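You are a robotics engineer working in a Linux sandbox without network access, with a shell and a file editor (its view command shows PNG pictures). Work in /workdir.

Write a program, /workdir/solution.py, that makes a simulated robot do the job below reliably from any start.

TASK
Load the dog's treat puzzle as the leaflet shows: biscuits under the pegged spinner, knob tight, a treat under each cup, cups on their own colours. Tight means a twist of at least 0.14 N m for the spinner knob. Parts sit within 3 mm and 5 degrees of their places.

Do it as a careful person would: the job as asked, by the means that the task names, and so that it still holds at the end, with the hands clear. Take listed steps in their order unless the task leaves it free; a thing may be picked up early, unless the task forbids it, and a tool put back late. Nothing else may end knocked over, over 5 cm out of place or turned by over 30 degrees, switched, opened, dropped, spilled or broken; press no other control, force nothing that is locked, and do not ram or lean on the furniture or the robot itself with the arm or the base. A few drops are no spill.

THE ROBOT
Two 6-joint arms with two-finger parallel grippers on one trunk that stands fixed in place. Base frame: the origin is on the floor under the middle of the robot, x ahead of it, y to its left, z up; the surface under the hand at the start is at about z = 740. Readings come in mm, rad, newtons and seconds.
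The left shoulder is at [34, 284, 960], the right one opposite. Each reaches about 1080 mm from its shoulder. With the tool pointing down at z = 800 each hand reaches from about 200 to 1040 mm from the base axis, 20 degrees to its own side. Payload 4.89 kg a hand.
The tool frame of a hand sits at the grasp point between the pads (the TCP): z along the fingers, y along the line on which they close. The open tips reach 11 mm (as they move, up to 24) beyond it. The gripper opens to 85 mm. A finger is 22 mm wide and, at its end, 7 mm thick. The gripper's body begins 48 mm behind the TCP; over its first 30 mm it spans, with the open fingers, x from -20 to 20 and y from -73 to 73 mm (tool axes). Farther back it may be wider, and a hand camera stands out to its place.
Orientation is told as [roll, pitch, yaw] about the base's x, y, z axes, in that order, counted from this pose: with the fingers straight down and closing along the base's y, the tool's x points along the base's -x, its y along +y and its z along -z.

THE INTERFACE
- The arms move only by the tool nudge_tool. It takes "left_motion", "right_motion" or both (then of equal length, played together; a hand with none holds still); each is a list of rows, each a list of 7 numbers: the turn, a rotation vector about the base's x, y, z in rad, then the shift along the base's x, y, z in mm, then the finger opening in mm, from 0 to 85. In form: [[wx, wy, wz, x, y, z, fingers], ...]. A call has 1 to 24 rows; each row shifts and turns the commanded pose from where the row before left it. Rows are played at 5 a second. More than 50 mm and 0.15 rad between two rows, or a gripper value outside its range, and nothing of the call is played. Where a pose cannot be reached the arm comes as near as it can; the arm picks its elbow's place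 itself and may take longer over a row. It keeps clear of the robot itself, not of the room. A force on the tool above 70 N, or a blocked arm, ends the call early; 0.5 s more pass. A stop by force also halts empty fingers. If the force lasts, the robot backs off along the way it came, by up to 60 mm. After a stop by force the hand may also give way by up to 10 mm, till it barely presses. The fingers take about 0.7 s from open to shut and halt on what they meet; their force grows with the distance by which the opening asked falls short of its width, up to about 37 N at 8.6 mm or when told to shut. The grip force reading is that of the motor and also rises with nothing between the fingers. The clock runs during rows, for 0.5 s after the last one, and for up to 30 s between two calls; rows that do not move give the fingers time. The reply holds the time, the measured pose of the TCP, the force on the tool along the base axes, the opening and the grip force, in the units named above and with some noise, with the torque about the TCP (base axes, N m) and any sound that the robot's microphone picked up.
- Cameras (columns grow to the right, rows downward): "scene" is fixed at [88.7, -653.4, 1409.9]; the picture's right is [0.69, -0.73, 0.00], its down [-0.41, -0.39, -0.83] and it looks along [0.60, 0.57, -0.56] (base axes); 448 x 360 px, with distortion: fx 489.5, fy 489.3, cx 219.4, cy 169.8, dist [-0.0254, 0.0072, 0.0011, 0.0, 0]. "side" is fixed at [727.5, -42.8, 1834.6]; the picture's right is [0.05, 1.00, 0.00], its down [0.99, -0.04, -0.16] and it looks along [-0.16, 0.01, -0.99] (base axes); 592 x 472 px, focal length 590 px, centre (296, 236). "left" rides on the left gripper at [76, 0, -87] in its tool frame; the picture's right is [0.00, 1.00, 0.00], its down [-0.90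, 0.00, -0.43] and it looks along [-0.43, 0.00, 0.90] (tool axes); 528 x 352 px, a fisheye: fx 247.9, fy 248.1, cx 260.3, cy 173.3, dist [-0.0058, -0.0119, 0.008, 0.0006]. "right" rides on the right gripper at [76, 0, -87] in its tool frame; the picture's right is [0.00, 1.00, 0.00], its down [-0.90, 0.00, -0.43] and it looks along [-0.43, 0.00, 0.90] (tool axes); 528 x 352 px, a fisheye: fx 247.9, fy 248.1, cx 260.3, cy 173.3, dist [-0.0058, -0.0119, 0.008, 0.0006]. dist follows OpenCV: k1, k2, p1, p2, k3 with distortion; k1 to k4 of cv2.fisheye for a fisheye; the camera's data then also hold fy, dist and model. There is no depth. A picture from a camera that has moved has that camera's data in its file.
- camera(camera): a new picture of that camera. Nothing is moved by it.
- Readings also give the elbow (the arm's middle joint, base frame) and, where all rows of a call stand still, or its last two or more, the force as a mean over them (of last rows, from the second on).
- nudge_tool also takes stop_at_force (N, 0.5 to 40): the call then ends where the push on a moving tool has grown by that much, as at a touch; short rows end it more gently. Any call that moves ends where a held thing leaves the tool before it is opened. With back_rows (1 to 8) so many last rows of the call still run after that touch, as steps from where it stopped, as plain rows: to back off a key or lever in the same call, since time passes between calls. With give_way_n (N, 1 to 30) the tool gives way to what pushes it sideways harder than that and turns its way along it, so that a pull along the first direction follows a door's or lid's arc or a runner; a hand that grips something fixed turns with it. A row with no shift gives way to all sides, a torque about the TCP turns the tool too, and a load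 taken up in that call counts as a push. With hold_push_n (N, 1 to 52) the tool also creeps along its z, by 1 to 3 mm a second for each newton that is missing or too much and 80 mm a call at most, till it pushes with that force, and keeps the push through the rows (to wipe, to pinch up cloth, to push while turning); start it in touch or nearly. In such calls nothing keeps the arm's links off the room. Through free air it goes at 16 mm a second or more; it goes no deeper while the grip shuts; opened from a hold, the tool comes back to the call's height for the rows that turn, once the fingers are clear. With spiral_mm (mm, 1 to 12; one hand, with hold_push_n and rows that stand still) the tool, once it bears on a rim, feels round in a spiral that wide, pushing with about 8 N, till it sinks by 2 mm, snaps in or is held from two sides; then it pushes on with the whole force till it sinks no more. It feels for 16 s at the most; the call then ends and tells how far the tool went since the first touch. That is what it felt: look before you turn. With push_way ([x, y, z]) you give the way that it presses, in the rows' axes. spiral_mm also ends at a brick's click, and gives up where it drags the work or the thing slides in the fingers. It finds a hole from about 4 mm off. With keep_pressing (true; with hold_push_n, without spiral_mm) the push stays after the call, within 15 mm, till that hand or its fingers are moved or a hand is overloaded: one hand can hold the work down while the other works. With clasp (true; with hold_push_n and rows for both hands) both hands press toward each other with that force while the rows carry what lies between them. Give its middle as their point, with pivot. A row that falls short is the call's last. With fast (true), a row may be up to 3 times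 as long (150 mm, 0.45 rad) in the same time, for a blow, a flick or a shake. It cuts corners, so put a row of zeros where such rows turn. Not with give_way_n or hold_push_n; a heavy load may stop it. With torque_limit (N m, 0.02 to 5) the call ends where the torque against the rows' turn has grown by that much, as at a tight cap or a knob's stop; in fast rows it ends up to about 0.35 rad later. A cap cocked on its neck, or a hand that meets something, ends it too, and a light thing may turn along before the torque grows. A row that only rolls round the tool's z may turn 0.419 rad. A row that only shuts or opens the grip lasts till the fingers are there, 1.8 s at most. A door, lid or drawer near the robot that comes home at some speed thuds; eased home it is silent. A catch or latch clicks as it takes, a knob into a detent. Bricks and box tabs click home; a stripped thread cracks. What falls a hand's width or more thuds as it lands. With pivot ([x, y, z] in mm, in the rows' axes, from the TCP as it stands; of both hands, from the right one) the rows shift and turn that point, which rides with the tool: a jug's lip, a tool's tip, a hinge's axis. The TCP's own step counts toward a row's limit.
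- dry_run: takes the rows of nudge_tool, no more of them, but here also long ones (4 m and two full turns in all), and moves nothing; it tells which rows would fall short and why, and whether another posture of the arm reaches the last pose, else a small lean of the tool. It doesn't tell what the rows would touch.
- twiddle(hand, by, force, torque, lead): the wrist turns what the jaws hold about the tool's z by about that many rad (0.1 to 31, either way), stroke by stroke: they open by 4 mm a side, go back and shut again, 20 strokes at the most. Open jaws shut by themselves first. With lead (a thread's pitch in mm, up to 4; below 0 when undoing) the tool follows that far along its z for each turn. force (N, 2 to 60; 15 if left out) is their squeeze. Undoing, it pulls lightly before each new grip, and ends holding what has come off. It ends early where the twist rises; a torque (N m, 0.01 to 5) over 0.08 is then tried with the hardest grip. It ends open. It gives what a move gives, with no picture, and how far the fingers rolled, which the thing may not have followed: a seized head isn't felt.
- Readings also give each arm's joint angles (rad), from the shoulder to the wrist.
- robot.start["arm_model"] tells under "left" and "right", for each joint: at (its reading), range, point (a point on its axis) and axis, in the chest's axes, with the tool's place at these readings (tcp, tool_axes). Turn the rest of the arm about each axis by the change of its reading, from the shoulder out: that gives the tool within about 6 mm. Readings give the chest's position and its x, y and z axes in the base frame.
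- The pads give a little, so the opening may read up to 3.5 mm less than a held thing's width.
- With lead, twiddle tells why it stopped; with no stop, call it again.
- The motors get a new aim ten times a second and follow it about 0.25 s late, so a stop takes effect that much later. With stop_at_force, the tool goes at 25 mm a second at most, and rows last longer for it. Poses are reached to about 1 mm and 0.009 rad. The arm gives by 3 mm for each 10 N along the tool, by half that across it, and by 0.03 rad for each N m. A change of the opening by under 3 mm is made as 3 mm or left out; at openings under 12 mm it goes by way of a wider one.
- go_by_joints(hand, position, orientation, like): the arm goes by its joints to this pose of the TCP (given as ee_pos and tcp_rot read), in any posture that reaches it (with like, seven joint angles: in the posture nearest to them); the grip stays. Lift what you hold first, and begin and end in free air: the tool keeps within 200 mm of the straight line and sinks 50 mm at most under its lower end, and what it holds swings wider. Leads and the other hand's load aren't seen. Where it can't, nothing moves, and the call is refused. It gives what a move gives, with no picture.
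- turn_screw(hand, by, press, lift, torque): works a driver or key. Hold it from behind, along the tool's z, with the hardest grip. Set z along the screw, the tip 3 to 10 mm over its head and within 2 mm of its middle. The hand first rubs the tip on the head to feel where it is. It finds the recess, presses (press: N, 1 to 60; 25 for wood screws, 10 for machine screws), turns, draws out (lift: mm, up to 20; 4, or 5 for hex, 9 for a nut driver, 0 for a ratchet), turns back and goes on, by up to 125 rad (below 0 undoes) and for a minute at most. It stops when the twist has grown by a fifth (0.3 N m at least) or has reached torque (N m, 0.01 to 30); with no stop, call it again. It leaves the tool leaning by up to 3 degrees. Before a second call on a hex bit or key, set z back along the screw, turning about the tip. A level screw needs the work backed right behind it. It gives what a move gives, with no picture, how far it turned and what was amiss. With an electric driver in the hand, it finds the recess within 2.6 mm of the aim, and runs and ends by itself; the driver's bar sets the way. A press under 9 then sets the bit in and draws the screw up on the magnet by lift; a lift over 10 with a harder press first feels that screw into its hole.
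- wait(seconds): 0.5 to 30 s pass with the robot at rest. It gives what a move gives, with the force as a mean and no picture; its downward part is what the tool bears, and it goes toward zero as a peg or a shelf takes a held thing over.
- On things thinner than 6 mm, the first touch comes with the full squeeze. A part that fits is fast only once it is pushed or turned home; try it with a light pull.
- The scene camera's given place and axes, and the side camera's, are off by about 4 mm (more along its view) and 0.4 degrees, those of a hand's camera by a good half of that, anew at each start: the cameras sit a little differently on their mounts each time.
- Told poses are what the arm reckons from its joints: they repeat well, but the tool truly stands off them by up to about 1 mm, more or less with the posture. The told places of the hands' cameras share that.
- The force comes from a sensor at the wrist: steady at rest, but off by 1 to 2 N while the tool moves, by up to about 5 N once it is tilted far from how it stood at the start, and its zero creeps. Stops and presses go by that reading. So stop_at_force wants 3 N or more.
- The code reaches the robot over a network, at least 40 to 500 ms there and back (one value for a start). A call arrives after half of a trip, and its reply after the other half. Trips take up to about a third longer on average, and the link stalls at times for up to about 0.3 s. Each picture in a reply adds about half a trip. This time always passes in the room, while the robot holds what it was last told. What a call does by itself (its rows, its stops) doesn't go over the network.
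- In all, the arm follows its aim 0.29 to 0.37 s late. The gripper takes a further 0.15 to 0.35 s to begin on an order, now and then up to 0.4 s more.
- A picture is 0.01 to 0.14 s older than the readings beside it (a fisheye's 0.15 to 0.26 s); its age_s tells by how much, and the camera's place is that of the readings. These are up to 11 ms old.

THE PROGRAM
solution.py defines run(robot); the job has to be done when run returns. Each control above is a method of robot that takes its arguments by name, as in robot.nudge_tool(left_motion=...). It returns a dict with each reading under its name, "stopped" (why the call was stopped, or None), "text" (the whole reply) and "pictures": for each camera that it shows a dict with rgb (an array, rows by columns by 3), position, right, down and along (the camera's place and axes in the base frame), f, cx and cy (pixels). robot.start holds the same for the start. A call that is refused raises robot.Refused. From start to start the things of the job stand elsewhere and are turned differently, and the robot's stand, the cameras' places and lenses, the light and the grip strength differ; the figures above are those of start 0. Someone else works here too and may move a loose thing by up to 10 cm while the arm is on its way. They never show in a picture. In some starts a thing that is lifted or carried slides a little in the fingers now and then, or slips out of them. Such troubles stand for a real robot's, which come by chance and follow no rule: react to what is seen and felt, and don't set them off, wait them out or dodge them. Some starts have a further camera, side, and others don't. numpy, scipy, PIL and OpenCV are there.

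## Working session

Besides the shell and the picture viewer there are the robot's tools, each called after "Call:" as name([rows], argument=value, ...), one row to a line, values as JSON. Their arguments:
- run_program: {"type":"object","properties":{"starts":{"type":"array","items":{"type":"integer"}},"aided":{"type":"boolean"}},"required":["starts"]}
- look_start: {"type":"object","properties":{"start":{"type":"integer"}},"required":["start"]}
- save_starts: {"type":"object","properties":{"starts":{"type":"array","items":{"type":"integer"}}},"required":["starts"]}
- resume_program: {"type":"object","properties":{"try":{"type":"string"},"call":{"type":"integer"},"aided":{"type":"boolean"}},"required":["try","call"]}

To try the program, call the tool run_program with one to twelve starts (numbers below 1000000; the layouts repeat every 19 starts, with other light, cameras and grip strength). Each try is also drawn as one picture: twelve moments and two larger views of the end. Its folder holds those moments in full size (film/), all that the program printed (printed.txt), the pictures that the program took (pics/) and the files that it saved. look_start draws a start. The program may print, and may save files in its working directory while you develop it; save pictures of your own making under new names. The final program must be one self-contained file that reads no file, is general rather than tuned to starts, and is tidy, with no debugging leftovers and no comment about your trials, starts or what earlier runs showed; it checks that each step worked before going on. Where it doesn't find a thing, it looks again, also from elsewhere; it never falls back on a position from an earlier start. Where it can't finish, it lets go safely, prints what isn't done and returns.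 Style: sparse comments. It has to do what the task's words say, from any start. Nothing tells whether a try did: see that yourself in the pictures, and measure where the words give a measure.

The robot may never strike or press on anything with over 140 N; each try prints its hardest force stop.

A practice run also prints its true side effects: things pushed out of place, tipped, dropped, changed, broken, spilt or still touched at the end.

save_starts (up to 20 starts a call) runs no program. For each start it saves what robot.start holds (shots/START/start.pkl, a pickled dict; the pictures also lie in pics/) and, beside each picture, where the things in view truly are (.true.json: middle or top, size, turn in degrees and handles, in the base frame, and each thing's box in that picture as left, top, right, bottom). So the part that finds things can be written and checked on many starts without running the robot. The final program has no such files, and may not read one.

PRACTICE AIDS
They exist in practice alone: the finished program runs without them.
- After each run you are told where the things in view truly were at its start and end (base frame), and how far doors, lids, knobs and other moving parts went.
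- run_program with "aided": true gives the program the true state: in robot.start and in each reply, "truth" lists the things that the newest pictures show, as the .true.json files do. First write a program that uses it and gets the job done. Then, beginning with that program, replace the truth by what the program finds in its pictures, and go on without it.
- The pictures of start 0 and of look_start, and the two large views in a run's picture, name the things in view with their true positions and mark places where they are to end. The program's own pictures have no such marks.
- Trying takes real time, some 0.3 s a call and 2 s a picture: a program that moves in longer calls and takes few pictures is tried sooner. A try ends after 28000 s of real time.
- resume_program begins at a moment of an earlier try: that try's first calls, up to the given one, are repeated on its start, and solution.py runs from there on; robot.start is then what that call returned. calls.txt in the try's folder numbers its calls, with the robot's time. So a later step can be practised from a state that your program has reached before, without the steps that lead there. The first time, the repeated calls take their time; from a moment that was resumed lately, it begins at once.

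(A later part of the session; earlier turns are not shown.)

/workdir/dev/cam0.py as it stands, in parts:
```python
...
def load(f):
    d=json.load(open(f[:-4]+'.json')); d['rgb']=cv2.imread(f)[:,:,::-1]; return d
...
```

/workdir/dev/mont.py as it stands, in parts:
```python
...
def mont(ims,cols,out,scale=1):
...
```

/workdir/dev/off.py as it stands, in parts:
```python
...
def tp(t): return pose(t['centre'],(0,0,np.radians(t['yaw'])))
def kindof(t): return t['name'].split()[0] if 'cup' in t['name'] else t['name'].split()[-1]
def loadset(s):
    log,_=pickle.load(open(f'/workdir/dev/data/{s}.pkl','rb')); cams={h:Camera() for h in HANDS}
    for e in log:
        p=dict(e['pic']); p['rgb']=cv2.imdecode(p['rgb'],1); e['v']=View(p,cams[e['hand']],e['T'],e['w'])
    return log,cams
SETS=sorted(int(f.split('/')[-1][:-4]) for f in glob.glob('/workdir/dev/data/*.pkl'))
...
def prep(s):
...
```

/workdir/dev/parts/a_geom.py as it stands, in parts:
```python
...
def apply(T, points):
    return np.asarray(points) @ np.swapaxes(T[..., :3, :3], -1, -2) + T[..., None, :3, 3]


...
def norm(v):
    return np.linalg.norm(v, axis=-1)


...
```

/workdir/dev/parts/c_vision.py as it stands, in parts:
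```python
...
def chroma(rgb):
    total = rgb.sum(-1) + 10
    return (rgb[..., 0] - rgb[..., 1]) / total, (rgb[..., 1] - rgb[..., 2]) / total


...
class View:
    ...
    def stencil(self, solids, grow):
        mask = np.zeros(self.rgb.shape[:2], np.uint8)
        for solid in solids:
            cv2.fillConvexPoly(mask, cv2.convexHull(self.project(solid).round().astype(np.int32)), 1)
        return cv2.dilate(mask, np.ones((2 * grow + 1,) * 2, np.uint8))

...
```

```bash
cd /workdir; cat dev/off.py dev/t8.py dev/collect.py dev/truth.py dev/mont.py; nproc; free -g
```

```text
import os
for f in sorted(os.listdir('/workdir/dev/parts')): exec(compile(open(f'/workdir/dev/parts/{f}').read(),f,'exec'))
import pickle,glob,time
from truth import truth
from mont import mont
np.set_printoptions(precision=2,suppress=True,linewidth=200)
def tp(t): return pose(t['centre'],(0,0,np.radians(t['yaw'])))
def kindof(t): return t['name'].split()[0] if 'cup' in t['name'] else t['name'].split()[-1]
def loadset(s):
    log,_=pickle.load(open(f'/workdir/dev/data/{s}.pkl','rb')); cams={h:Camera() for h in HANDS}
    for e in log:
        p=dict(e['pic']); p['rgb']=cv2.imdecode(p['rgb'],1); e['v']=View(p,cams[e['hand']],e['T'],e['w'])
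    return log,cams
SETS=sorted(int(f.split('/')[-1][:-4]) for f in glob.glob('/workdir/dev/data/*.pkl'))
def draw(v,items=(),k=2,crop=None):
    im=cv2.resize(v.rgb[:,:,::-1].astype(np.uint8),None,fx=k,fy=k,interpolation=cv2.INTER_CUBIC)
    c,_=cv2.findContours(cv2.resize(v.blind,None,fx=k,fy=k,interpolation=0),cv2.RETR_LIST,cv2.CHAIN_APPROX_NONE); cv2.drawContours(im,c,-1,(0,255,0),1)
    for sh,T in items:
        P=outline(sh,inv(T)[:3]@np.r_[v.eye,1])[0]
        for p in v.project(apply(T,P)): cv2.circle(im,tuple(np.round(p*k+(k-1)/2).astype(int).tolist()),0,(255,255,255),-1)
    if crop:
        p=(v.project([items[0][1][:3,3]])[0]*k).astype(int); im=np.pad(im,((crop,crop),(crop,crop),(0,0)))[max(p[1],0):max(p[1],0)+2*crop,max(p[0],0):max(p[0],0)+2*crop]
    return im
def prep(s):
    log,cams=loadset(s); tr=truth(s); b=[t for t in tr if 'base' in t['name']][0]; B=raised0(tp(b),776); sv=[e['v'] for e in log if e['tag']=='survey']
    G=apply(B,np.vstack([walk(oblong(140+d,88+d,-28),8)[0] for d in (20,35)]))
    for h in HANDS:
        px=np.vstack([v.sample(v.project(G)[None])[0][v.shows(v.project(G))] for v in sv if v.camera is cams[h]]); px=px[np.hypot(*chroma(px))<.07]; cams[h].gain[:]=1/np.median(px/px.mean(1,keepdims=True),0)
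        cams[h].B=fit(base_shape(CUPS),B,[e['v'] for e in log if e['tag']=='calib' and e['hand']==h],FLAT,(10,6,3,2,1.5,1.5),calibrate=True)[0]
    for e in log:
        p=dict(e['pic']); p['rgb']=cv2.imdecode(p['rgb'],1); e['v']=View(p,cams[e['hand']],e['T'],e['w'])
    return log,cams,tr
def raised0(T,z): return shift(z=z-T[2,3])@T
def crop(v,P,r=30,k=4,img=None):
    c=v.project([P])[0].astype(int); im=np.pad((v.rgb if img is None else np.dstack([img*255]*3))[:,:,::-1].astype(np.uint8),((r,r),(r,r),(0,0)))[c[1]:c[1]+2*r,c[0]:c[0]+2*r]
    return cv2.resize(im,None,fx=k,fy=k,interpolation=cv2.INTER_CUBIC)
from off import *
import off,sys
off.note=lambda *a:None
for s in SETS:
    log,cams,tr=prep(s); sv=[e['v'] for e in log if e['tag']=='survey']; t0=time.time()
    for c in cams.values(): c.gain[:]=1
    sc=Scene(); sc.find_fixtures(sv); sc.refine_fixtures(sv,776); sc.lay_out_slots(sv); sc.update(sv)
    print(s,'base',sc.base[:3,3],'mat',sc.mat[:2,3],round(np.degrees(heading(sc.mat)),1),'holder',(inv(sc.mat)@sc.holder.T)[:2,3],round(sc.holder.score,2),[x.kind for x in sc.slots[-3:]],round(time.time()-t0,1),'s')
    def cmp(things):
        o=[]
        for th in things:
            t=min((t for t in tr if kindof(t)==th.kind),key=lambda t:norm(th.at-t['centre'])); d=norm(th.at-t['centre']); tl=np.degrees(np.arccos(th.T[2,2]))
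            o.append(f"{th.kind[:4]} {th.score:.2f}"+(f" d{d:.0f}" if d>3.5 else '')+(f" t{tl:.0f}/{t['tilt']}" if abs(tl-t['tilt'])>7 else ''))
        return '; '.join(o)
    print('  ',len(sc.things),cmp(sc.things))
    P=[e for e in log if e['tag'][0]=='part']; got=[]; t0=time.time(); n=[]
    for a,b in zip(P[::2],P[1::2]):
        w=min(sc.things,key=lambda th:norm(th.at-a['tag'][2])); sc.update([a['v'],b['v']],w); got.append(min(sc.things,key=lambda th:norm(th.at-a['tag'][2]))); n.append(len(sc.things))
    print('  ',n,cmp(got),round(time.time()-t0,1),'s')
import pickle
class Job:
    def __init__(s,robot):
        s.robot=robot; s.reading=robot.start; s.arms={h:Arm(s,h) for h in HANDS}; s.log=[]; s.truth=list(robot.start['truth'])
    def call(s,name,**kw):
        s.reading=getattr(s.robot,name)(**kw); return s.reading['stopped']
    def look(s,arm,tag):
        o=s.robot.camera(camera=arm.name); p=dict(o['pictures'][arm.name]); p['rgb']=cv2.imencode('.png',p['rgb'])[1]
        s.log.append(dict(tag=tag,hand=arm.name,pic=p,T=arm.T,w=float(arm.read('grip_width')),truth=o['truth']))
        for t in o['truth']:
            if not any(u['name']==t['name'] and u['centre']==t['centre'] for u in s.truth): s.truth.append(t)
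def vp(arm,P,yaw,lean,dist,side=0,ahead=.3):
    T=tool_pose((0,0,0),yaw,lean); d=unit(np.array([-np.sin(ahead),side,np.cos(ahead)]))
    T[:3,3]=P-T[:3,:3]@(LENS+d*dist); return T
def run(robot):
    j=Job(robot); L,R=j.arms['left'],j.arms['right']
    for x in (620,740,850):
        for a in (L,R): a.go(tool_pose((x,a.side*230,1040),0)); j.look(a,'survey')
    park=lambda a:a.go(raised(a.T,max(a.T[2,3],900)),tool_pose((480,a.side*500,1000),0))
    B=np.array([t for t in j.truth if 'base' in t['name']][0]['centre']); park(R)
    for a in (L,R):
        out=a.posture(tool_pose(B,0))[1]
        for yaw,lean,dist,ahead in ((0,.45,230,.2),(0,-.15,215,.45),(1.3,.3,200,.2),(-1.3,.3,200,.2)):
            T=vp(a,B,out+yaw,lean,dist,0,ahead)
            while not np.isfinite(a.strain(T)): T=shift(-8*np.cos(out),-8*np.sin(out))@T
            a.go(T); j.look(a,'calib')
        for t in list(j.truth):
            P=np.array(t['centre'])
            if any(k in t['name'] for k in('base','mat','leaflet')) or (P[1]>0)!=(a is L): continue
            out=a.posture(tool_pose(P,0))[1]
            for lean in np.arange(0,.7,.1):
                Ts=[vp(a,P,out,lean,200+40*lean,s,.25) for s in(-.42,.42)]
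                if np.isfinite(a.strain(np.array(Ts))).all(): break
            for T in Ts: a.go(raised(T,max(T[2,3],845))); j.look(a,('part',t['name'],t['centre']))
        park(a)
    pickle.dump((j.log,j.truth),open('data.pkl','wb')); print(len(j.log))
import json,glob,pickle,numpy as np
def truth(s):
    out=[]
    for f in sorted(glob.glob(f'/workdir/shots/{s}/pics/*.true.json')):
        for t in json.load(open(f))['things']:
            if not any(o['name']==t['name'] and o.get('centre')==t.get('centre') for o in out): out.append(t)
    return out
if __name__=='__main__':
    import sys
    for s in sys.argv[1:]:
        d=pickle.load(open(f'/workdir/shots/{s}/start.pkl','rb'))
        print('==',s,list(d['pictures']),d['left_ee_pos'],d['right_ee_pos'],d['left_tcp_rot'],d['right_tcp_rot'],d['chest position'])
        print('  '+'; '.join(f"{t['name'].split()[0] if 'cup' in t['name'] else t['name'].split()[-1]} {int(t['centre'][0])},{int(t['centre'][1])},{int(t['centre'][2])} y{int(t['yaw'])}"+(f" T{t['tilt']}" if t['tilt'] else '') for t in sorted(truth(s),key=lambda t:t['name'])))
import sys,cv2,numpy as np
def mont(ims,cols,out,scale=1):
    ims=[cv2.imread(i) if isinstance(i,str) else i for i in ims]
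    ims=[cv2.resize(i,None,fx=scale,fy=scale,interpolation=cv2.INTER_CUBIC if scale>1 else cv2.INTER_AREA) for i in ims]
    h=max(i.shape[0] for i in ims);w=max(i.shape[1] for i in ims)
    rows=(len(ims)+cols-1)//cols
    M=np.zeros((rows*h,cols*w,3),np.uint8)
    for k,i in enumerate(ims):
        M[k//cols*h:k//cols*h+i.shape[0],k%cols*w:k%cols*w+i.shape[1]]=i
    cv2.imwrite(out,M)
if __name__=='__main__':
    mont(sys.argv[4:],int(sys.argv[2]),sys.argv[1],float(sys.argv[3]))
2
               total        used        free      shared  buff/cache   available
Mem:               3           0           3           0           0           3
Swap:              0           0           0
```

```bash
cd /workdir; ls runs start0/pics v | head -100; python dev/truth.py 0 1 2 3 4 5 6 7 8 9 10 11 12 13 14 15 16 17 18; cat shots/0/pics/000_scene.png.true.json 2>/dev/null | head -50; ls shots/0/pics
```

```text
runs:
002_start0
003_start0
005_start0
006_start0
007_start3
008_start3
009_start3
010_start16
010_start17
010_start18
010_start3
010_start4
010_start5
010_start8
010_start9

start0/pics:
000_left.json
000_left.png
000_right.json
000_right.png
000_scene.json
000_scene.png
000_side.json
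000_side.png

v:
a.png
b.png
c.png
m0.png
m1.png
m10.png
m11.png
m12.png
m13.png
m14.png
m15.png
m16.png
m17.png
m18.png
m19.png
m2.png
m20.png
m21.png
m22.png
m23.png
m24.png
m25.png
m26.png
m27.png
m28.png
m29.png
m3.png
m30.png
m31.png
m32.png
m33.png
m34.png
m35.png
m36.png
m37.png
m38.png
m39.png
m4.png
m40.png
m41.png
m42.png
m5.png
m6.png
m7.png
m8.png
m9.png
== 0 ['scene', 'right', 'left', 'side'] [582.7, 185.0, 1022.7] [546.4, -274.3, 1071.5] [0.0, 0.0, 0.0] [0.0, 0.0, 0.0] [-0.2, 0.1, 960.0]
  blue 517,-165,762 y-33 T13; biscuit 562,-99,756 y149; biscuit 675,147,756 y-22; spinner 778,268,755 y-32; mat 680,-40,754 y-90; peg 772,-321,772 y71; orange 753,-408,766 y-141; red 644,-350,766 y-5; treat 652,-267,756 y178; treat 540,-16,756 y131; treat 547,-295,756 y-47; knob 759,147,759 y-111; base 690,-40,775 y-90
== 1 ['scene', 'right', 'left', 'side'] [649.6, 340.1, 1072.8] [588.2, -227.0, 1094.3] [-0.002, 0.0, -0.002] [0.0, 0.0, 0.0] [-0.1, -0.1, 960.0]
  blue 837,-230,766 y-2; biscuit 685,126,756 y151; biscuit 714,430,756 y-138; spinner 867,468,755 y-166; mat 825,133,754 y-89; peg 900,-228,772 y59; orange 668,-146,762 y114 T13; red 917,-120,766 y41; treat 748,-234,756 y119; treat 771,-165,756 y39; treat 945,-228,756 y114; knob 696,485,759 y-107; base 835,133,775 y-89
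== 2 ['scene', 'right', 'left', 'side'] [506.3, 241.0, 1085.5] [599.0, -235.5, 1074.1] [0.0, -0.002, 0.0] [0.0, 0.0, 0.0] [0.1, -0.2, 960.1]
  blue 755,-302,766 y-142; biscuit 821,324,756 y-133; biscuit 580,283,756 y115; spinner 728,333,755 y-91; mat 679,71,754 y-91; peg 798,-224,772 y74; orange 701,-93,766 y97; red 720,-180,766 y-160; treat 820,118,756 y29; treat 531,-230,756 y171; treat 648,-116,756 y-55; knob 567,80,759 y-153; base 698,93,775 y90
== 3 ['scene', 'right', 'left', 'side'] [609.7, 312.6, 1009.5] [560.6, -212.0, 1089.1] [0.0, 0.0, 0.0] [0.0, 0.0, -0.002] [-0.2, 0.1, 960.0]
  blue 929,-327,766 y35; biscuit 791,231,756 y-165; biscuit 956,314,756 y-130; spinner 679,214,754 y-92 T10; peg 963,134,772 y178; orange 717,-362,766 y162; red 702,-102,766 y72; treat 687,-294,756 y180; treat 902,-206,756 y-113; treat 721,-10,756 y37; knob 713,93,759 y13; base 841,3,775 y-90
== 4 ['scene', 'right', 'left', 'side'] [604.5, 141.3, 1010.0] [567.6, -236.1, 1063.2] [0.0, 0.0, 0.0] [0.0, 0.0, -0.002] [0.1, -0.1, 959.9]
  blue 714,-175,766 y78; biscuit 923,-17,756 y-65; biscuit 667,299,756 y-61; spinner 858,265,755 y2; mat 780,10,754 y-90; peg 764,-266,772 y137; orange 614,-224,762 y40 T12; red 622,-370,762 y-134 T13; treat 671,-281,756 y63; treat 623,-123,750 y-88 T90; treat 914,-285,756 y-34; knob 669,224,759 y-138; base 790,10,775 y-90
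== 5 ['scene', 'right', 'left', 'side'] [624.9, 247.9, 1076.9] [617.6, -372.1, 1041.1] [0.0, 0.0, 0.0] [-0.002, 0.0, 0.0] [0.1, -0.1, 959.9]
  blue 652,-273,766 y32; biscuit 633,206,755 y-136 T23; biscuit 704,403,756 y11; spinner 738,283,755 y-102; mat 780,47,754 y-90; peg 917,-99,772 y0; orange 778,-157,766 y96; red 797,-310,766 y60; treat 915,-58,756 y-34; treat 621,118,750 y-89 T90; treat 875,-296,756 y49; knob 916,19,759 y155; base 790,47,775 y-90
== 6 ['scene', 'right', 'left', 'side'] [624.0, 243.5, 1087.9] [647.9, -240.8, 1019.5] [0.0, -0.002, 0.0] [0.0, 0.0, 0.0] [-0.1, 0.1, 959.8]
  blue 620,87,763 y80 T15; biscuit 734,442,756 y25; biscuit 808,253,756 y-29; spinner 900,384,755 y-136; mat 779,68,754 y-90; peg 750,-119,772 y140; orange 804,-128,766 y79; red 919,-248,766 y-6; treat 867,-292,756 y135; treat 658,-88,756 y114; treat 805,-242,756 y-42; knob 673,391,759 y32; base 789,68,775 y-90
== 7 ['scene', 'right', 'left', 'side'] [547.0, 123.4, 1069.1] [573.5, -408.7, 1009.0] [0.0, 0.0, 0.0] [0.0, 0.0, 0.0] [-0.1, 0.1, 959.9]
  blue 639,-264,766 y-86; biscuit 636,288,756 y-15; biscuit 720,155,756 y-142; spinner 806,225,755 y94; mat 732,-85,754 y-91; peg 590,-180,772 y136; orange 772,-317,766 y5; red 859,-290,766 y82; treat 823,-404,756 y180; treat 586,-402,756 y135; treat 736,-438,756 y-87; knob 692,92,759 y77; base 742,-85,775 y-91
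== 8 ['scene', 'right', 'left', 'side'] [609.0, 253.9, 999.9] [520.4, -208.3, 1096.3] [0.0, 0.0, 0.0] [0.002, 0.0, -0.002] [0.1, 0.1, 960.1]
  blue 680,-427,762 y-69 T13; biscuit 702,212,756 y58; biscuit 678,302,754 y-108 T26; spinner 929,274,755 y-102; mat 830,-40,754 y-90; peg 952,-306,772 y-31; orange 829,-330,766 y161; red 881,-205,766 y0; treat 694,-128,756 y177; treat 883,-419,756 y9; treat 885,-365,756 y144; knob 794,289,759 y144; base 792,-4,775 y-175
== 9 ['scene', 'right', 'left', 'side'] [678.1, 239.0, 1016.7] [647.7, -315.6, 1088.2] [0.0, 0.0, 0.0] [0.0, 0.0, 0.0] [-0.1, -0.1, 960.0]
  blue 634,30,764 y11 T22; biscuit 652,182,756 y-70; biscuit 630,251,753 y-125 T18; spinner 774,346,755 y156; mat 787,26,754 y-89; peg 654,-22,772 y-41; orange 925,-239,766 y-54; red 654,-295,766 y56; treat 825,-240,756 y110; treat 854,-303,756 y-23; treat 732,-165,756 y77; knob 729,242,759 y-129; base 797,26,775 y-89; leaflet 1050,60,873 y-90
== 10 ['scene', 'right', 'left', 'side'] [629.1, 156.6, 1032.6] [516.3, -219.4, 1077.0] [0.0, 0.0, 0.0] [-0.002, -0.002, -0.002] [-0.1, 0.1, 959.9]
  blue 830,-307,766 y-93; biscuit 888,273,756 y-83; biscuit 629,296,754 y115 T23; spinner 825,272,755 y-90; mat 780,10,754 y-90; peg 628,-310,764 y168; orange 627,-156,764 y-110 T20; red 758,-272,766 y-147; treat 641,-357,756 y140; treat 638,16,756 y30; treat 839,-359,756 y115; knob 720,364,759 y-50; base 790,10,775 y-90
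== 11 ['scene', 'right', 'left', 'side'] [552.1, 94.8, 1024.0] [472.1, -417.3, 1023.2] [-0.002, -0.002, 0.0] [0.0, -0.002, 0.0] [-0.1, -0.1, 960.0]
  blue 654,-216,766 y-27; biscuit 646,175,756 y139; biscuit 745,174,756 y24; spinner 831,207,755 y-93; mat 777,-97,754 y-92; peg 817,-410,772 y97; orange 893,-351,766 y72; red 850,-471,766 y52; treat 893,-403,756 y-140; treat 641,-410,756 y38; treat 727,-452,756 y-15; knob 911,182,759 y103; base 787,-98,775 y-92
== 12 ['scene', 'right', 'left', 'side'] [541.2, 146.8, 1088.9] [579.8, -298.4, 1057.1] [0.0, 0.0, 0.0] [0.0, 0.0, 0.0] [0.0, 0.0, 960.1]
  blue 526,-1,764 y-109 T19; biscuit 709,189,756 y-38; biscuit 540,372,756 y-54; spinner 820,307,755 y174; mat 680,10,754 y-90; peg 808,87,772 y-38; orange 525,-260,764 y151 T18; red 684,-248,766 y81; treat 677,-178,756 y-62; treat 605,-338,756 y31; treat 757,-328,756 y61; knob 550,131,759 y-30; base 690,10,775 y-90
== 13 ['scene', 'right', 'left', 'side'] [544.0, 135.9, 1059.0] [489.7, -349.3, 1021.5] [0.0, 0.0, 0.002] [0.0, 0.0, 0.0] [-0.2, 0.1, 960.0]
  blue 671,-443,766 y105; biscuit 687,201,756 y46; biscuit 698,265,756 y47; spinner 877,241,755 y28; mat 782,-68,754 y-89; peg 648,-270,772 y35; orange 891,-376,766 y86; red 825,-395,766 y28; treat 727,-441,756 y66; treat 622,-53,750 y-88 T90; treat 738,-279,756 y-28; knob 661,-3,759 y114; base 792,-68,775 y-89
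== 14 ['scene', 'right', 'left', 'side'] [532.8, 173.9, 1023.2] [567.4, -323.1, 1073.9] [-0.002, 0.0, 0.003] [0.0, 0.0, 0.0] [-0.1, -0.2, 959.9]
  blue 550,-195,766 y91; biscuit 791,114,756 y97; biscuit 618,237,756 y-33; spinner 735,234,755 y-128; mat 680,-90,754 y-90; peg 759,-312,772 y-104; orange 752,-415,766 y96; red 623,-321,766 y105; treat 821,-192,756 y19; treat 596,-483,750 y-1 T90; treat 561,-115,756 y-113; knob 571,177,759 y45; base 690,-90,775 y-90
== 15 ['scene', 'right', 'left', 'side'] [536.7, 161.9, 1086.7] [691.6, -364.5, 1026.9] [0.0, 0.0, 0.0] [-0.001, 0.0, 0.0] [0.1, -0.1, 960.0]
  blue 672,-329,763 y-161 T16; biscuit 750,377,756 y-71; biscuit 966,111,756 y59; spinner 877,361,755 y122; peg 761,-175,772 y-62; orange 698,-187,766 y-89; red 872,-337,766 y-19; treat 668,17,750 y96 T90; treat 704,-139,756 y157; treat 772,-358,756 y-166; knob 837,193,759 y60; base 840,10,775 y-90
== 16 ['scene', 'right', 'left', 'side'] [576.5, 164.1, 1000.8] [661.0, -279.6, 1006.0] [0.0, 0.0, 0.0] [0.0, 0.0, 0.0] [0.0, -0.1, 960.0]
  blue 869,-360,766 y-46; biscuit 645,-8,756 y32; biscuit 615,228,750 y77 T90; spinner 838,309,755 y-79; mat 780,10,754 y-90; peg 902,-242,772 y25; orange 824,-190,766 y36; red 725,-363,766 y-121; treat 746,-169,756 y162; treat 653,-321,756 y160; treat 670,-86,756 y-32; knob 918,19,759 y98; base 790,10,775 y-90
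== 17 ['scene', 'right', 'left', 'side'] [667.3, 409.1, 1014.1] [542.8, -138.7, 1028.9] [0.0, 0.0, 0.0] [0.0, -0.002, 0.0] [0.1, 0.1, 960.1]
  blue 627,-124,764 y-17 T22; biscuit 650,388,756 y65; biscuit 712,489,756 y-134; spinner 828,476,755 y-132; mat 780,110,754 y-90; peg 921,152,772 y99; orange 649,41,766 y136; red 761,-277,765 y-166 T23; treat 919,-138,756 y53; treat 828,-122,756 y171; treat 727,-214,756 y149; knob 837,342,759 y70; base 790,110,775 y-90
== 18 ['scene', 'right', 'left', 'side'] [545.6, 130.9, 1102.5] [518.7, -301.6, 1061.8] [0.0, 0.0, 0.002] [0.0, 0.0, 0.0] [-0.1, 0.1, 959.9]
  blue 788,-295,766 y171; biscuit 973,-64,756 y103; biscuit 756,282,756 y66; spinner 890,285,755 y-120; peg 792,-414,772 y124; orange 689,-110,766 y-90; red 844,-397,766 y-100; treat 675,-304,748 y105; treat 674,-169,751 y-53 T28; treat 956,-282,756 y-147; knob 809,139,759 y14; base 840,-40,775 y-90
000_left.json
000_left.png
000_left.true.json
000_right.json
000_right.png
000_right.true.json
000_scene.json
000_scene.png
000_scene.true.json
000_side.json
000_side.png
000_side.true.json
```

View /workdir/start0/pics/000_scene.png

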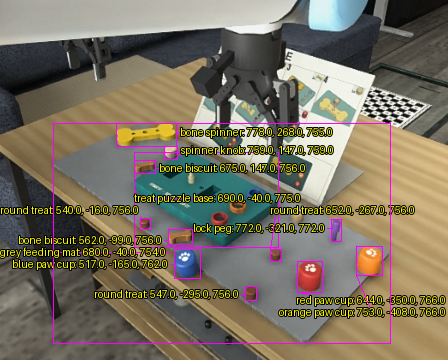

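View /workdir/start0/pics/000_side.png

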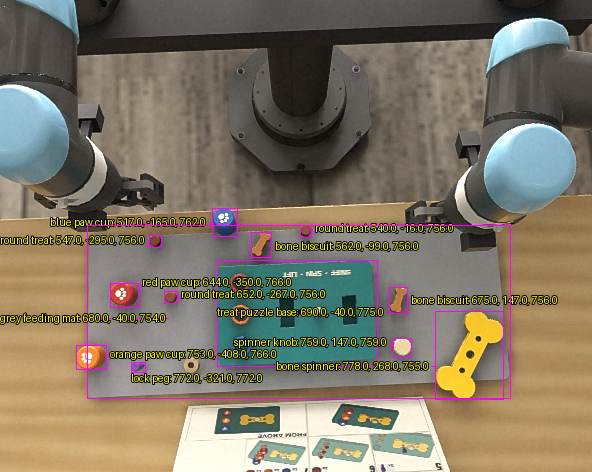

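```bash
cd /workdir; ls runs/005_start0 runs/005_start0/pics | head -60; cat runs/005_start0/calls.txt | head -40 | cut -c1-200; ls runs/010_start3; cat runs/005_start0/printed.txt | cut -c1-250 | head -60
```

```text
runs/005_start0:
calls.txt
film.png
printed.txt
solution.py
1 3.2 s nudge_tool
2 4.2 s nudge_tool
3 4.3 s camera
4 6.8 s nudge_tool
5 8.5 s nudge_tool
6 9.5 s nudge_tool
7 9.6 s camera
8 12.2 s nudge_tool
9 13.9 s nudge_tool
10 14.9 s nudge_tool
11 15.0 s camera
12 18.0 s nudge_tool
13 19.7 s nudge_tool
14 20.7 s nudge_tool
15 20.8 s camera
16 24.8 s nudge_tool
17 28.0 s nudge_tool
18 29.0 s nudge_tool
19 30.8 s nudge_tool
20 31.8 s nudge_tool
21 33.9 s nudge_tool
22 35.4 s nudge_tool
23 36.4 s nudge_tool
24 39.0 s nudge_tool
25 41.2 s nudge_tool
26 42.6 s nudge_tool
27 43.6 s nudge_tool
28 45.5 s nudge_tool
29 46.9 s nudge_tool
30 48.3 s nudge_tool
31 49.5 s nudge_tool
32 50.5 s nudge_tool
33 50.6 s camera
34 54.1 s nudge_tool
35 55.9 s nudge_tool
36 57.1 s nudge_tool
37 57.2 s camera
38 58.3 s nudge_tool
39 60.1 s nudge_tool
40 61.5 s nudge_tool
calls.txt
data.pkl
film
film.png
pics
printed.txt
solution.py
touch 0 24.2 6.8 [600.2, -229.9, 771.9] [0.002, 0.0, 1.572] F [-0.6, -0.3, 1.6] M [0.03, -0.08, 0.05] w 0.0 29.2 stopped in row 9 (right hand): the force on the tool changed by as much as was asked; the commanded pose now lies on the row's line, as f
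touch 30 23.7 12.2 [599.6, -230.0, 771.6] [0.0, 0.0, 1.568] F [-0.2, -0.7, 1.2] M [0.12, -0.06, 0.04] w 30.0 0.3 stopped in row 10 (right hand): the force on the tool changed by as much as was asked; the commanded pose now lies on the row's line, as 
touch 60 19.0 18.0 [600.6, -230.0, 767.2] [0.0, 0.0, 1.576] F [-0.1, -0.4, 1.4] M [0.06, -0.03, 0.02] w 60.0 0.1 stopped in row 12 (right hand): the force on the tool changed by as much as was asked; the commanded pose now lies on the row's line, as 
touch 85 11.0 24.8 [600.7, -229.8, 759.0] [-0.002, 0.0, 1.569] F [-0.3, -0.3, 1.2] M [0.02, 0.0, 0.04] w 85.2 0.2 stopped in row 16 (right hand): the force on the tool changed by as much as was asked; the commanded pose now lies on the row's line, as
touch base 33.9 [745.1, -80.3, 800.0] [0.001, 0.0, 0.002] F [0.1, -0.5, 1.3] M [0.09, -0.03, 0.03] w 0.0 27.6 stopped in row 7 (right hand): the force on the tool changed by as much as was asked; the commanded pose now lies on the row's line, as far 
biscuit grip 45.5 [674.9, 146.6, 781.3] [0.0, 0.002, -0.384] F [-0.5, -0.2, 0.8] M [0.02, -0.05, 0.01] w 12.4 32.4 None {}
    [([562.0, -99.0, 756.0], 149.0, 0), ([690.0, 56.0, 809.0], 0.0, 0)]
 down to 801.5 54.1 [689.5, 55.8, 801.3] [0.002, 0.002, 0.0] F [-0.2, 0.2, 0.4] M [-0.05, -0.04, 0.02] w 12.4 32.7 None {}
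    [([562.0, -99.0, 756.0], 149.0, 0), ([688.0, 55.0, 766.0], 0.0, 0)]
biscuit grip 64.5 [561.9, -98.8, 780.9] [-0.001, -0.002, -0.548] F [-0.2, 0.7, 0.2] M [-0.12, -0.04, 0.01] w 12.4 31.7 None {}
    [([690.0, -56.0, 809.0], 180.0, 0), ([688.0, 55.0, 766.0], 0.0, 0)]
 down to 801.5 73.3 [690.0, -56.4, 801.9] [0.005, 0.002, -0.001] F [0.0, 0.1, -0.1] M [-0.04, 0.0, 0.0] w 12.4 31.3 None {}
    [([687.0, -54.0, 766.0], -178.0, 0), ([688.0, 55.0, 766.0], 0.0, 0)]
bone spinner grip 84.3 [778.5, 268.1, 772.4] [0.002, 0.007, -0.56] F [-0.1, -0.2, 0.8] M [0.02, -0.02, -0.01] w 36.0 36.9 None {}
    [([690.0, 1.0, 816.0], -90.0, 0)]
 down to 801.1 94.3 [689.9, 0.1, 800.6] [0.0, 0.002, -1.574] F [-0.1, -0.5, 0.3] M [0.07, -0.09, 0.0] w 36.0 36.6 stopped in row 14 (left hand): the force on the tool changed by as much as was asked; the commanded pose now lies on the row's line, as 
    [([690.0, 0.0, 783.0], -90.0, 0)]
knob grip 105.9 [759.9, 146.9, 777.5] [0.001, 0.007, 0.0] F [-0.6, -0.2, -0.4] M [0.02, -0.07, 0.0] w 29.6 33.6 None {}
    [([689.0, 0.0, 834.0], -111.0, 1)]
 down to 820.7 114.1 [689.7, 0.2, 828.3] [0.0, -0.003, 0.0] F [-0.3, -0.2, 0.5] M [0.07, -0.03, 0.01] w 29.6 33.4 stopped in row 12 (left hand): the force on the tool changed by as much as was asked; the commanded pose now lies on the row's line, as 
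twiddle 181.2 [688.9, 0.4, 825.3] [0.0, 0.016, -2.958] F [0.0, -1.1, -0.5] M [0.13, -0.03, 0.0] w 44.4 0.1 None {'fingers rolled': 18.675, 'strokes': 7}
    [([689.0, 1.0, 783.0], -90.0, 0), ([689.0, 0.0, 806.0], -96.0, 0)]
twiddle 247.6 [688.6, 0.2, 823.4] [0.002, 0.017, -3.121] F [-1.0, 0.0, -0.3] M [-0.03, -0.13, 0.0] w 44.4 0.0 None {'fingers rolled': 15.882, 'strokes': 6}
    [([689.0, 1.0, 783.0], -90.0, 0), ([689.0, 0.0, 803.0], 77.0, 0)]
twiddle 274.4 [688.6, -0.3, 823.2] [0.011, 0.007, -2.188] F [-0.8, 0.1, 0.2] M [-0.04, -0.12, 0.02] w 44.4 0.0 the twist at the wrist rose to the torque asked for {'fingers rolled': 2.217, 'strokes': 3}
    [([689.0, 1.0, 783.0], -90.0, 0), ([689.0, 0.0, 802.0], -109.0, 0)]
clock: 274.4
left_ee_pos: [688.6, -0.3, 823.2]
left_tcp_rot: [0.011, 0.007, -2.188]
left_contact_force: [-0.8, 0.1, 0.2]
left_mean force: [-0.45, 0.12, 0.27]
left_wrist_torque: [-0.04, -0.12, 0.02]
left_grip_width: 44.4
left_grasp_force: 0.0
left_joint angles: [0.414, 0.789, 0.0, 1.302, 2.103, 1.576, -1.777]
left_elbow: [334.2, 292.1, 1259.0]
right_ee_pos: [549.7, -400.0, 950.1]
right_tcp_rot: [-0.001, -0.002, 0.005]
right_contact_force: [0.5, 0.0, -0.2]
right_mean force: [0.51, -0.15, -0.32]
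right_wrist_torque: [0.02, 0.06, 0.03]
right_grip_width: 85.2
right_grasp_force: 0.1
right_joint angles: [-0.236, 0.068, 0.0, 2.014, 2.086, 1.571, -0.241]
right_elbow: [90.0, -420.2, 1383.9]
chest position: [-0.2, 0.1, 960.0]
chest axes: [[1.0, 0.0, 0.0], [0.0, 1.0, 0.0], [0.0, 0.0, 1.0]]
fingers rolled: 2.217
strokes: 3
stopped: the twist at the wrist rose to the torque asked for
    [([689.0, 1.0, 783.0], -90.0, 0), ([689.0, 0.0, 802.0], -109.0, 0)]ls: cannot access 'runs/005_start0/pics': No such file or directory
```

```bash
cd /workdir/dev; cat > t9.py <<'E'
from off import *
log,cams=loadset(4)
sv=[e['v'] for e in log if e['tag']=='survey']
mont([v.rgb[:,:,::-1].astype(np.uint8) for v in sv],2,'/workdir/v/a.png')
import pickle
d=pickle.load(open('/workdir/shots/0/start.pkl','rb'))
print(d.keys()); print(d['arm_model']['left'])
E
python t9.py
```

```text
dict_keys(['stopped', 'text', 'clock', 'left_ee_pos', 'left_tcp_rot', 'left_contact_force', 'left_wrist_torque', 'left_grip_width', 'left_grasp_force', 'left_joint angles', 'left_elbow', 'right_ee_pos', 'right_tcp_rot', 'right_contact_force', 'right_wrist_torque', 'right_grip_width', 'right_grasp_force', 'right_joint angles', 'right_elbow', 'chest position', 'chest axes', 'pictures', 'arm_model'])
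{'at': [0.18623, 0.19321, 0.0, 1.66801, 1.86087, 1.57097, 0.1857], 'range': [[-2.96706, 2.96706], [-1.65806, 1.95477], [0.0, 0.0], [0.03491, 2.86234], [-1.15192, 4.76475], [-2.96706, 2.96706], [-3.05433, 3.05433]], 'point': [[60.0, 420.0, 0.0], [34.4, 284.4, 0.0], [34.4, 284.4, 0.0], [138.9, 398.0, 417.1], [508.0, 328.5, 304.8], [484.5, 203.7, 304.8], [582.7, 185.2, 204.8]], 'axis': [[0.0, 0.0, -1.0], [0.1852, 0.9827, 0.0], [0.0, 0.0, 0.0], [0.1852, 0.9827, 0.0], [-0.1852, -0.9827, 0.0], [0.9827, -0.1852, -0.0003], [0.0003, -0.0002, 1.0]], 'slides': [False, False, False, False, False, False, False], 'tcp': [582.7, 185.2, 62.7], 'tool_axes': [[-1.0, 0.0006, 0.0003], [0.0006, 1.0, 0.0002], [-0.0003, 0.0002, -1.0]]}
```

View /workdir/v/a.png

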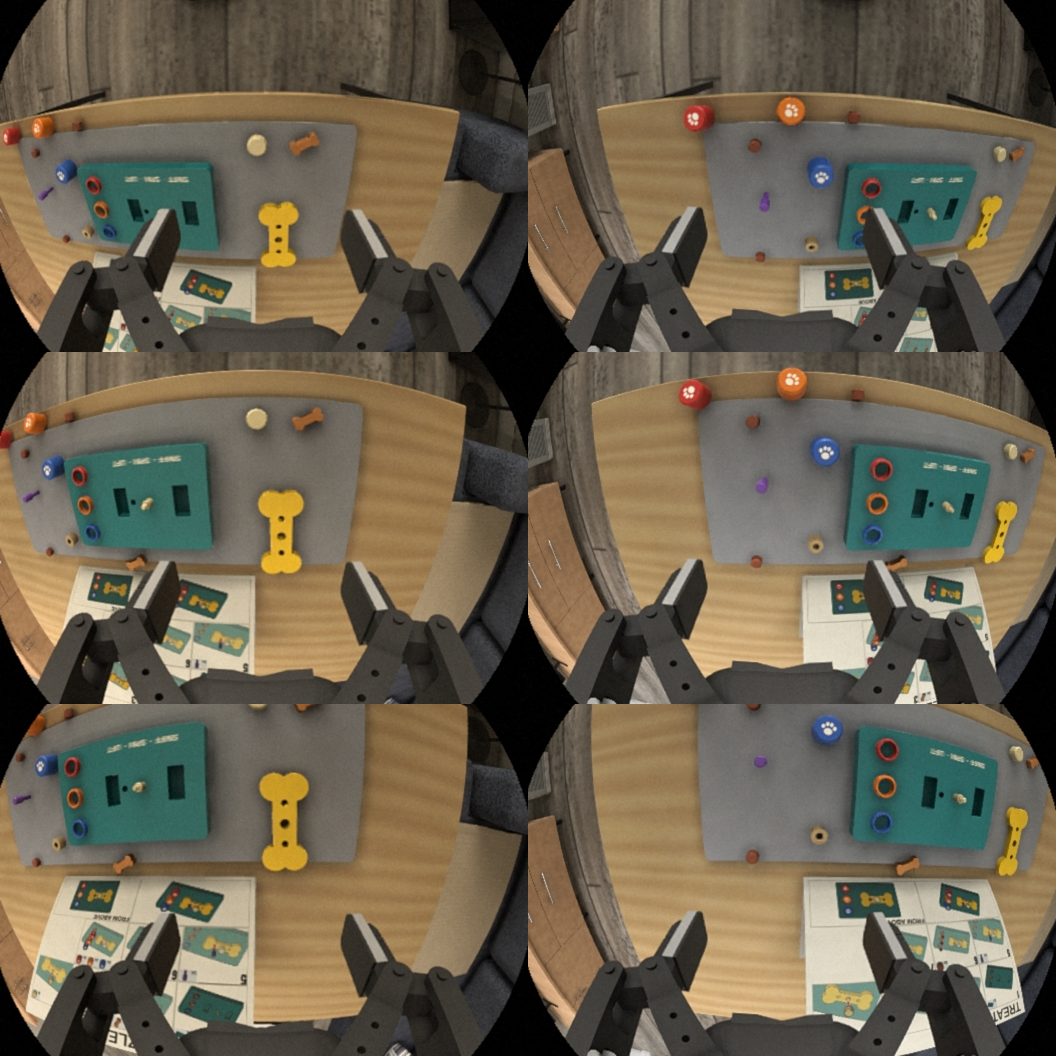

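```bash
cd /workdir; cat runs/005_start0/solution.py; tail -n +61 runs/005_start0/printed.txt | cut -c1-220
```

```text
import numpy as np, pickle
from scipy.spatial.transform import Rotation as Rot
R0=np.diag([-1.,1,-1])
def RT(yaw=0,pitch=0,roll=0): return Rot.from_euler('xyz',[roll,pitch,yaw]).as_matrix()@R0
class Bot:
    def __init__(s,robot): s.r=robot; s.last=robot.start; s.log=[]
    def pose(s,h): return np.array(s.last[h+'_ee_pos']), Rot.from_euler('xyz',s.last[h+'_tcp_rot']).as_matrix()@R0
    def move(s,h,p,R=None,g=85,step=45,**kw):
        p0,Ra=s.pose(h)
        R=Ra if R is None else R
        w=Rot.from_matrix(R@Ra.T).as_rotvec(); d=np.array(p)-p0
        n=int(max(1,np.ceil(max(np.linalg.norm(d)/step,np.linalg.norm(w)/.14))))
        rows=[[*map(float,w/n),*map(float,d/n),g]]*n
        for i in range(0,n,24):
            s.last=s.r.nudge_tool(**{h+'_motion':rows[i:i+24]},**kw)
            if s.last['stopped']: break
        return s.last
    def pic(s,c,tag=''):
        o=s.r.camera(camera=c); s.log.append((tag,o)); return o
def tip(w): return 11+np.sqrt(57.5**2-(w/2-5.5)**2)-44
def run(robot):
    b=Bot(robot)
    def say(t,h):
        o=b.last; print(t,o['clock'],o[h+'_ee_pos'],o[h+'_tcp_rot'],'F',o[h+'_contact_force'],'M',o[h+'_wrist_torque'],'w',o[h+'_grip_width'],o[h+'_grasp_force'],o['stopped'],{k:v for k,v in o.items() if not k.startswith(('left_','right_','chest','left j','right j')) and k not in('text','truth','pictures','clock','stopped')})
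    def grip(h,g): b.last=robot.nudge_tool(**{h+'_motion':[[0,0,0,0,0,0,g]]*3})
    def mv(h,p,yaw,g):
        b.move(h,p,RT(np.radians(yaw)),g); b.move(h,p,RT(np.radians(yaw)),g)
    def tr(h,n):
        o=b.pic(h); print('   ',[(t['centre'],t['yaw'],t['tilt']) for t in o['truth'] if n in t['name']])
    h='right'
    for g in (0,30,60,85):
        mv(h,[600,-230,785],90,g); b.pic(h); b.move(h,[600,-230,750],None,g,step=2,stop_at_force=4); say(f'touch {g} {tip(g):.1f}',h)
    mv(h,[600,-230,850],0,0); mv(h,[745,-80,808],0,0); b.move(h,[745,-80,790],None,0,step=2,stop_at_force=4); say('touch base',h)
    mv(h,[745,-80,900],0,85); b.move(h,[550,-400,950])
    def pp(h,n,src,yaw,w,ztip,dst,yaw2,dz,touch=True,release=True):
        z=ztip+tip(w)
        b.move(h,[*src,880],RT(np.radians(yaw)),w+16); mv(h,[*src,z],yaw,w+16); grip(h,max(w-10,0)); say(n+' grip',h)
        g=max(w-10,0)
        b.move(h,[*src,880],None,g); b.move(h,[*dst,880],RT(np.radians(yaw2)),g); mv(h,[*dst,z+dz+32],yaw2,g); tr(h,n)
        b.move(h,[*dst,z+dz-3*touch],None,g,step=2.5,stop_at_force=4); say(f' down to {z+dz:.1f}',h)
        if release:
            grip(h,w+10); b.move(h,[*dst,860],None,w+10); tr(h,n); b.move(h,[*dst,880],None,w+10)
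    h='left'
    pp(h,'biscuit',(675,147),-22,13,757,(690,56),0,20,False)
    pp(h,'biscuit',(562,-99),-31,13,757,(690,-56),0,20,False)
    pp(h,'bone spinner',(778,268),-32,36,750,(690,0),-90,28)
    pp(h,'knob',(759,147),0,30,754,(690,0),0,43,True,False)
    b.pic(h)
    for k in range(3):
        b.last=robot.twiddle(hand=h,by=20,force=15,torque=0.2,lead=2); say('twiddle',h); tr(h,'spinner')
    print(b.last['text'])
    b.move(h,[690,0,870],None,60); tr(h,'spinner')
```

```bash
cd /workdir/dev; cat > t9.py <<'E'
from off import *
for s in SETS:
    log,cams,tr=prep(s)
    out=[]
    for kind in ('orange','spinner','biscuit'):
        px=[]
        for e in log:
            if e['tag'][0]=='part' and kind in e['tag'][1] :
                t=[t for t in tr if kindof(t)==kind and norm(np.array(t['centre'])-e['tag'][2])<3]
                if not t or t[0]['tilt']: continue
                v=e['v']; T=tp(t[0])
                m=v.stencil([apply(T,sd) for sd in SHAPES[kind].solids],0); m=cv2.erode(m,np.ones((5,5),np.uint8))
                px.append((v.rgb*v.camera.gain)[(m>0)&(v.blind==0)])
        if not px: continue
        px=np.vstack(px); u,w=chroma(px); h=np.degrees(np.arctan2(w,u)); sat=np.hypot(u,w); k=sat>0.16
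        o=f'{kind[:4]}:'
        for lo,hi in ((0,120),(120,170),(170,210),(210,235),(235,245),(245,300)):
            q=k&(px[:,0]>=lo)&(px[:,0]<hi)
            o+=f' [{lo}] '+(f'{np.percentile(h[q],5):.0f}-{np.percentile(h[q],95):.0f}/{np.percentile(sat[q],10):.2f}-{np.percentile(sat[q],90):.2f}' if q.sum()>30 else '-')
        out.append(o)
    print(s,*out,sep='\n   ')
E
python t9.py
```

```text
3
   oran: [0] 25-32/0.22-0.31 [120] 31-36/0.32-0.36 [170] 34-38/0.25-0.36 [210] 37-41/0.21-0.35 [235] 36-41/0.16-0.24 [245] -
   bisc: [0] 34-45/0.19-0.27 [120] 36-42/0.19-0.22 [170] 37-43/0.18-0.20 [210] - [235] - [245] -
4
   spin: [0] 60-72/0.20-0.40 [120] 68-73/0.24-0.34 [170] 70-73/0.29-0.32 [210] 71-73/0.29-0.30 [235] - [245] -
   bisc: [0] 35-45/0.20-0.28 [120] 37-42/0.20-0.23 [170] - [210] - [235] - [245] -
5
   oran: [0] - [120] 23-31/0.22-0.31 [170] 29-36/0.29-0.35 [210] 33-39/0.22-0.35 [235] 36-43/0.20-0.33 [245] 38-44/0.23-0.32
   spin: [0] 50-70/0.20-0.40 [120] 62-75/0.24-0.34 [170] 69-77/0.24-0.32 [210] 72-75/0.31-0.34 [235] 74-78/0.26-0.31 [245] 77-81/0.25-0.26
   bisc: [0] 34-41/0.21-0.27 [120] 37-41/0.20-0.24 [170] 40-43/0.21-0.23 [210] 42-44/0.20-0.22 [235] - [245] -
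8
   oran: [0] 20-27/0.19-0.27 [120] 24-33/0.26-0.32 [170] 32-36/0.30-0.35 [210] 34-38/0.26-0.34 [235] 36-40/0.24-0.33 [245] 36-43/0.18-0.30
   spin: [0] 58-72/0.23-0.41 [120] 67-73/0.22-0.36 [170] 71-73/0.31-0.33 [210] 72-74/0.29-0.33 [235] 73-76/0.24-0.27 [245] -
   bisc: [0] 34-42/0.20-0.28 [120] 37-41/0.20-0.22 [170] 38-42/0.18-0.21 [210] - [235] - [245] -
9
   oran: [0] - [120] 27-33/0.25-0.31 [170] 32-37/0.31-0.34 [210] 36-44/0.20-0.34 [235] 39-45/0.24-0.30 [245] -
   spin: [0] 56-72/0.21-0.41 [120] 68-73/0.25-0.33 [170] 71-74/0.26-0.32 [210] 71-73/0.28-0.32 [235] - [245] -
   bisc: [0] 36-43/0.18-0.27 [120] 38-42/0.20-0.22 [170] 38-43/0.20-0.22 [210] - [235] - [245] -
16
   oran: [0] - [120] 23-33/0.24-0.33 [170] 31-36/0.30-0.35 [210] 34-40/0.21-0.33 [235] 37-41/0.27-0.33 [245] 38-50/0.20-0.34
   spin: [0] 39-71/0.27-0.42 [120] 69-74/0.23-0.36 [170] 72-73/0.32-0.35 [210] 72-78/0.25-0.32 [235] - [245] -
   bisc: [0] 40-52/0.17-0.26 [120] 38-43/0.18-0.24 [170] 39-43/0.19-0.21 [210] 40-45/0.17-0.20 [235] 42-47/0.17-0.18 [245] -
17
   oran: [0] 31-38/0.19-0.28 [120] 27-36/0.21-0.35 [170] 34-38/0.24-0.35 [210] 35-40/0.27-0.35 [235] 39-50/0.17-0.29 [245] 41-50/0.17-0.26
   spin: [0] 51-73/0.21-0.41 [120] 68-73/0.26-0.37 [170] 70-73/0.26-0.33 [210] 71-73/0.31-0.33 [235] 71-74/0.30-0.33 [245] 73-83/0.20-0.30
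   bisc: [0] 34-46/0.19-0.30 [120] 36-42/0.20-0.22 [170] 38-43/0.18-0.21 [210] 39-43/0.18-0.19 [235] 39-43/0.17-0.18 [245] -
18
   oran: [0] 25-33/0.20-0.31 [120] 29-35/0.29-0.36 [170] 34-38/0.26-0.36 [210] 37-42/0.24-0.35 [235] 39-47/0.20-0.31 [245] 38-44/0.19-0.28
   spin: [0] 44-71/0.28-0.41 [120] 72-73/0.33-0.35 [170] 72-74/0.29-0.34 [210] - [235] - [245] -
   bisc: [0] 33-41/0.18-0.24 [120] 37-41/0.19-0.22 [170] 40-43/0.17-0.19 [210] - [235] - [245] -
```

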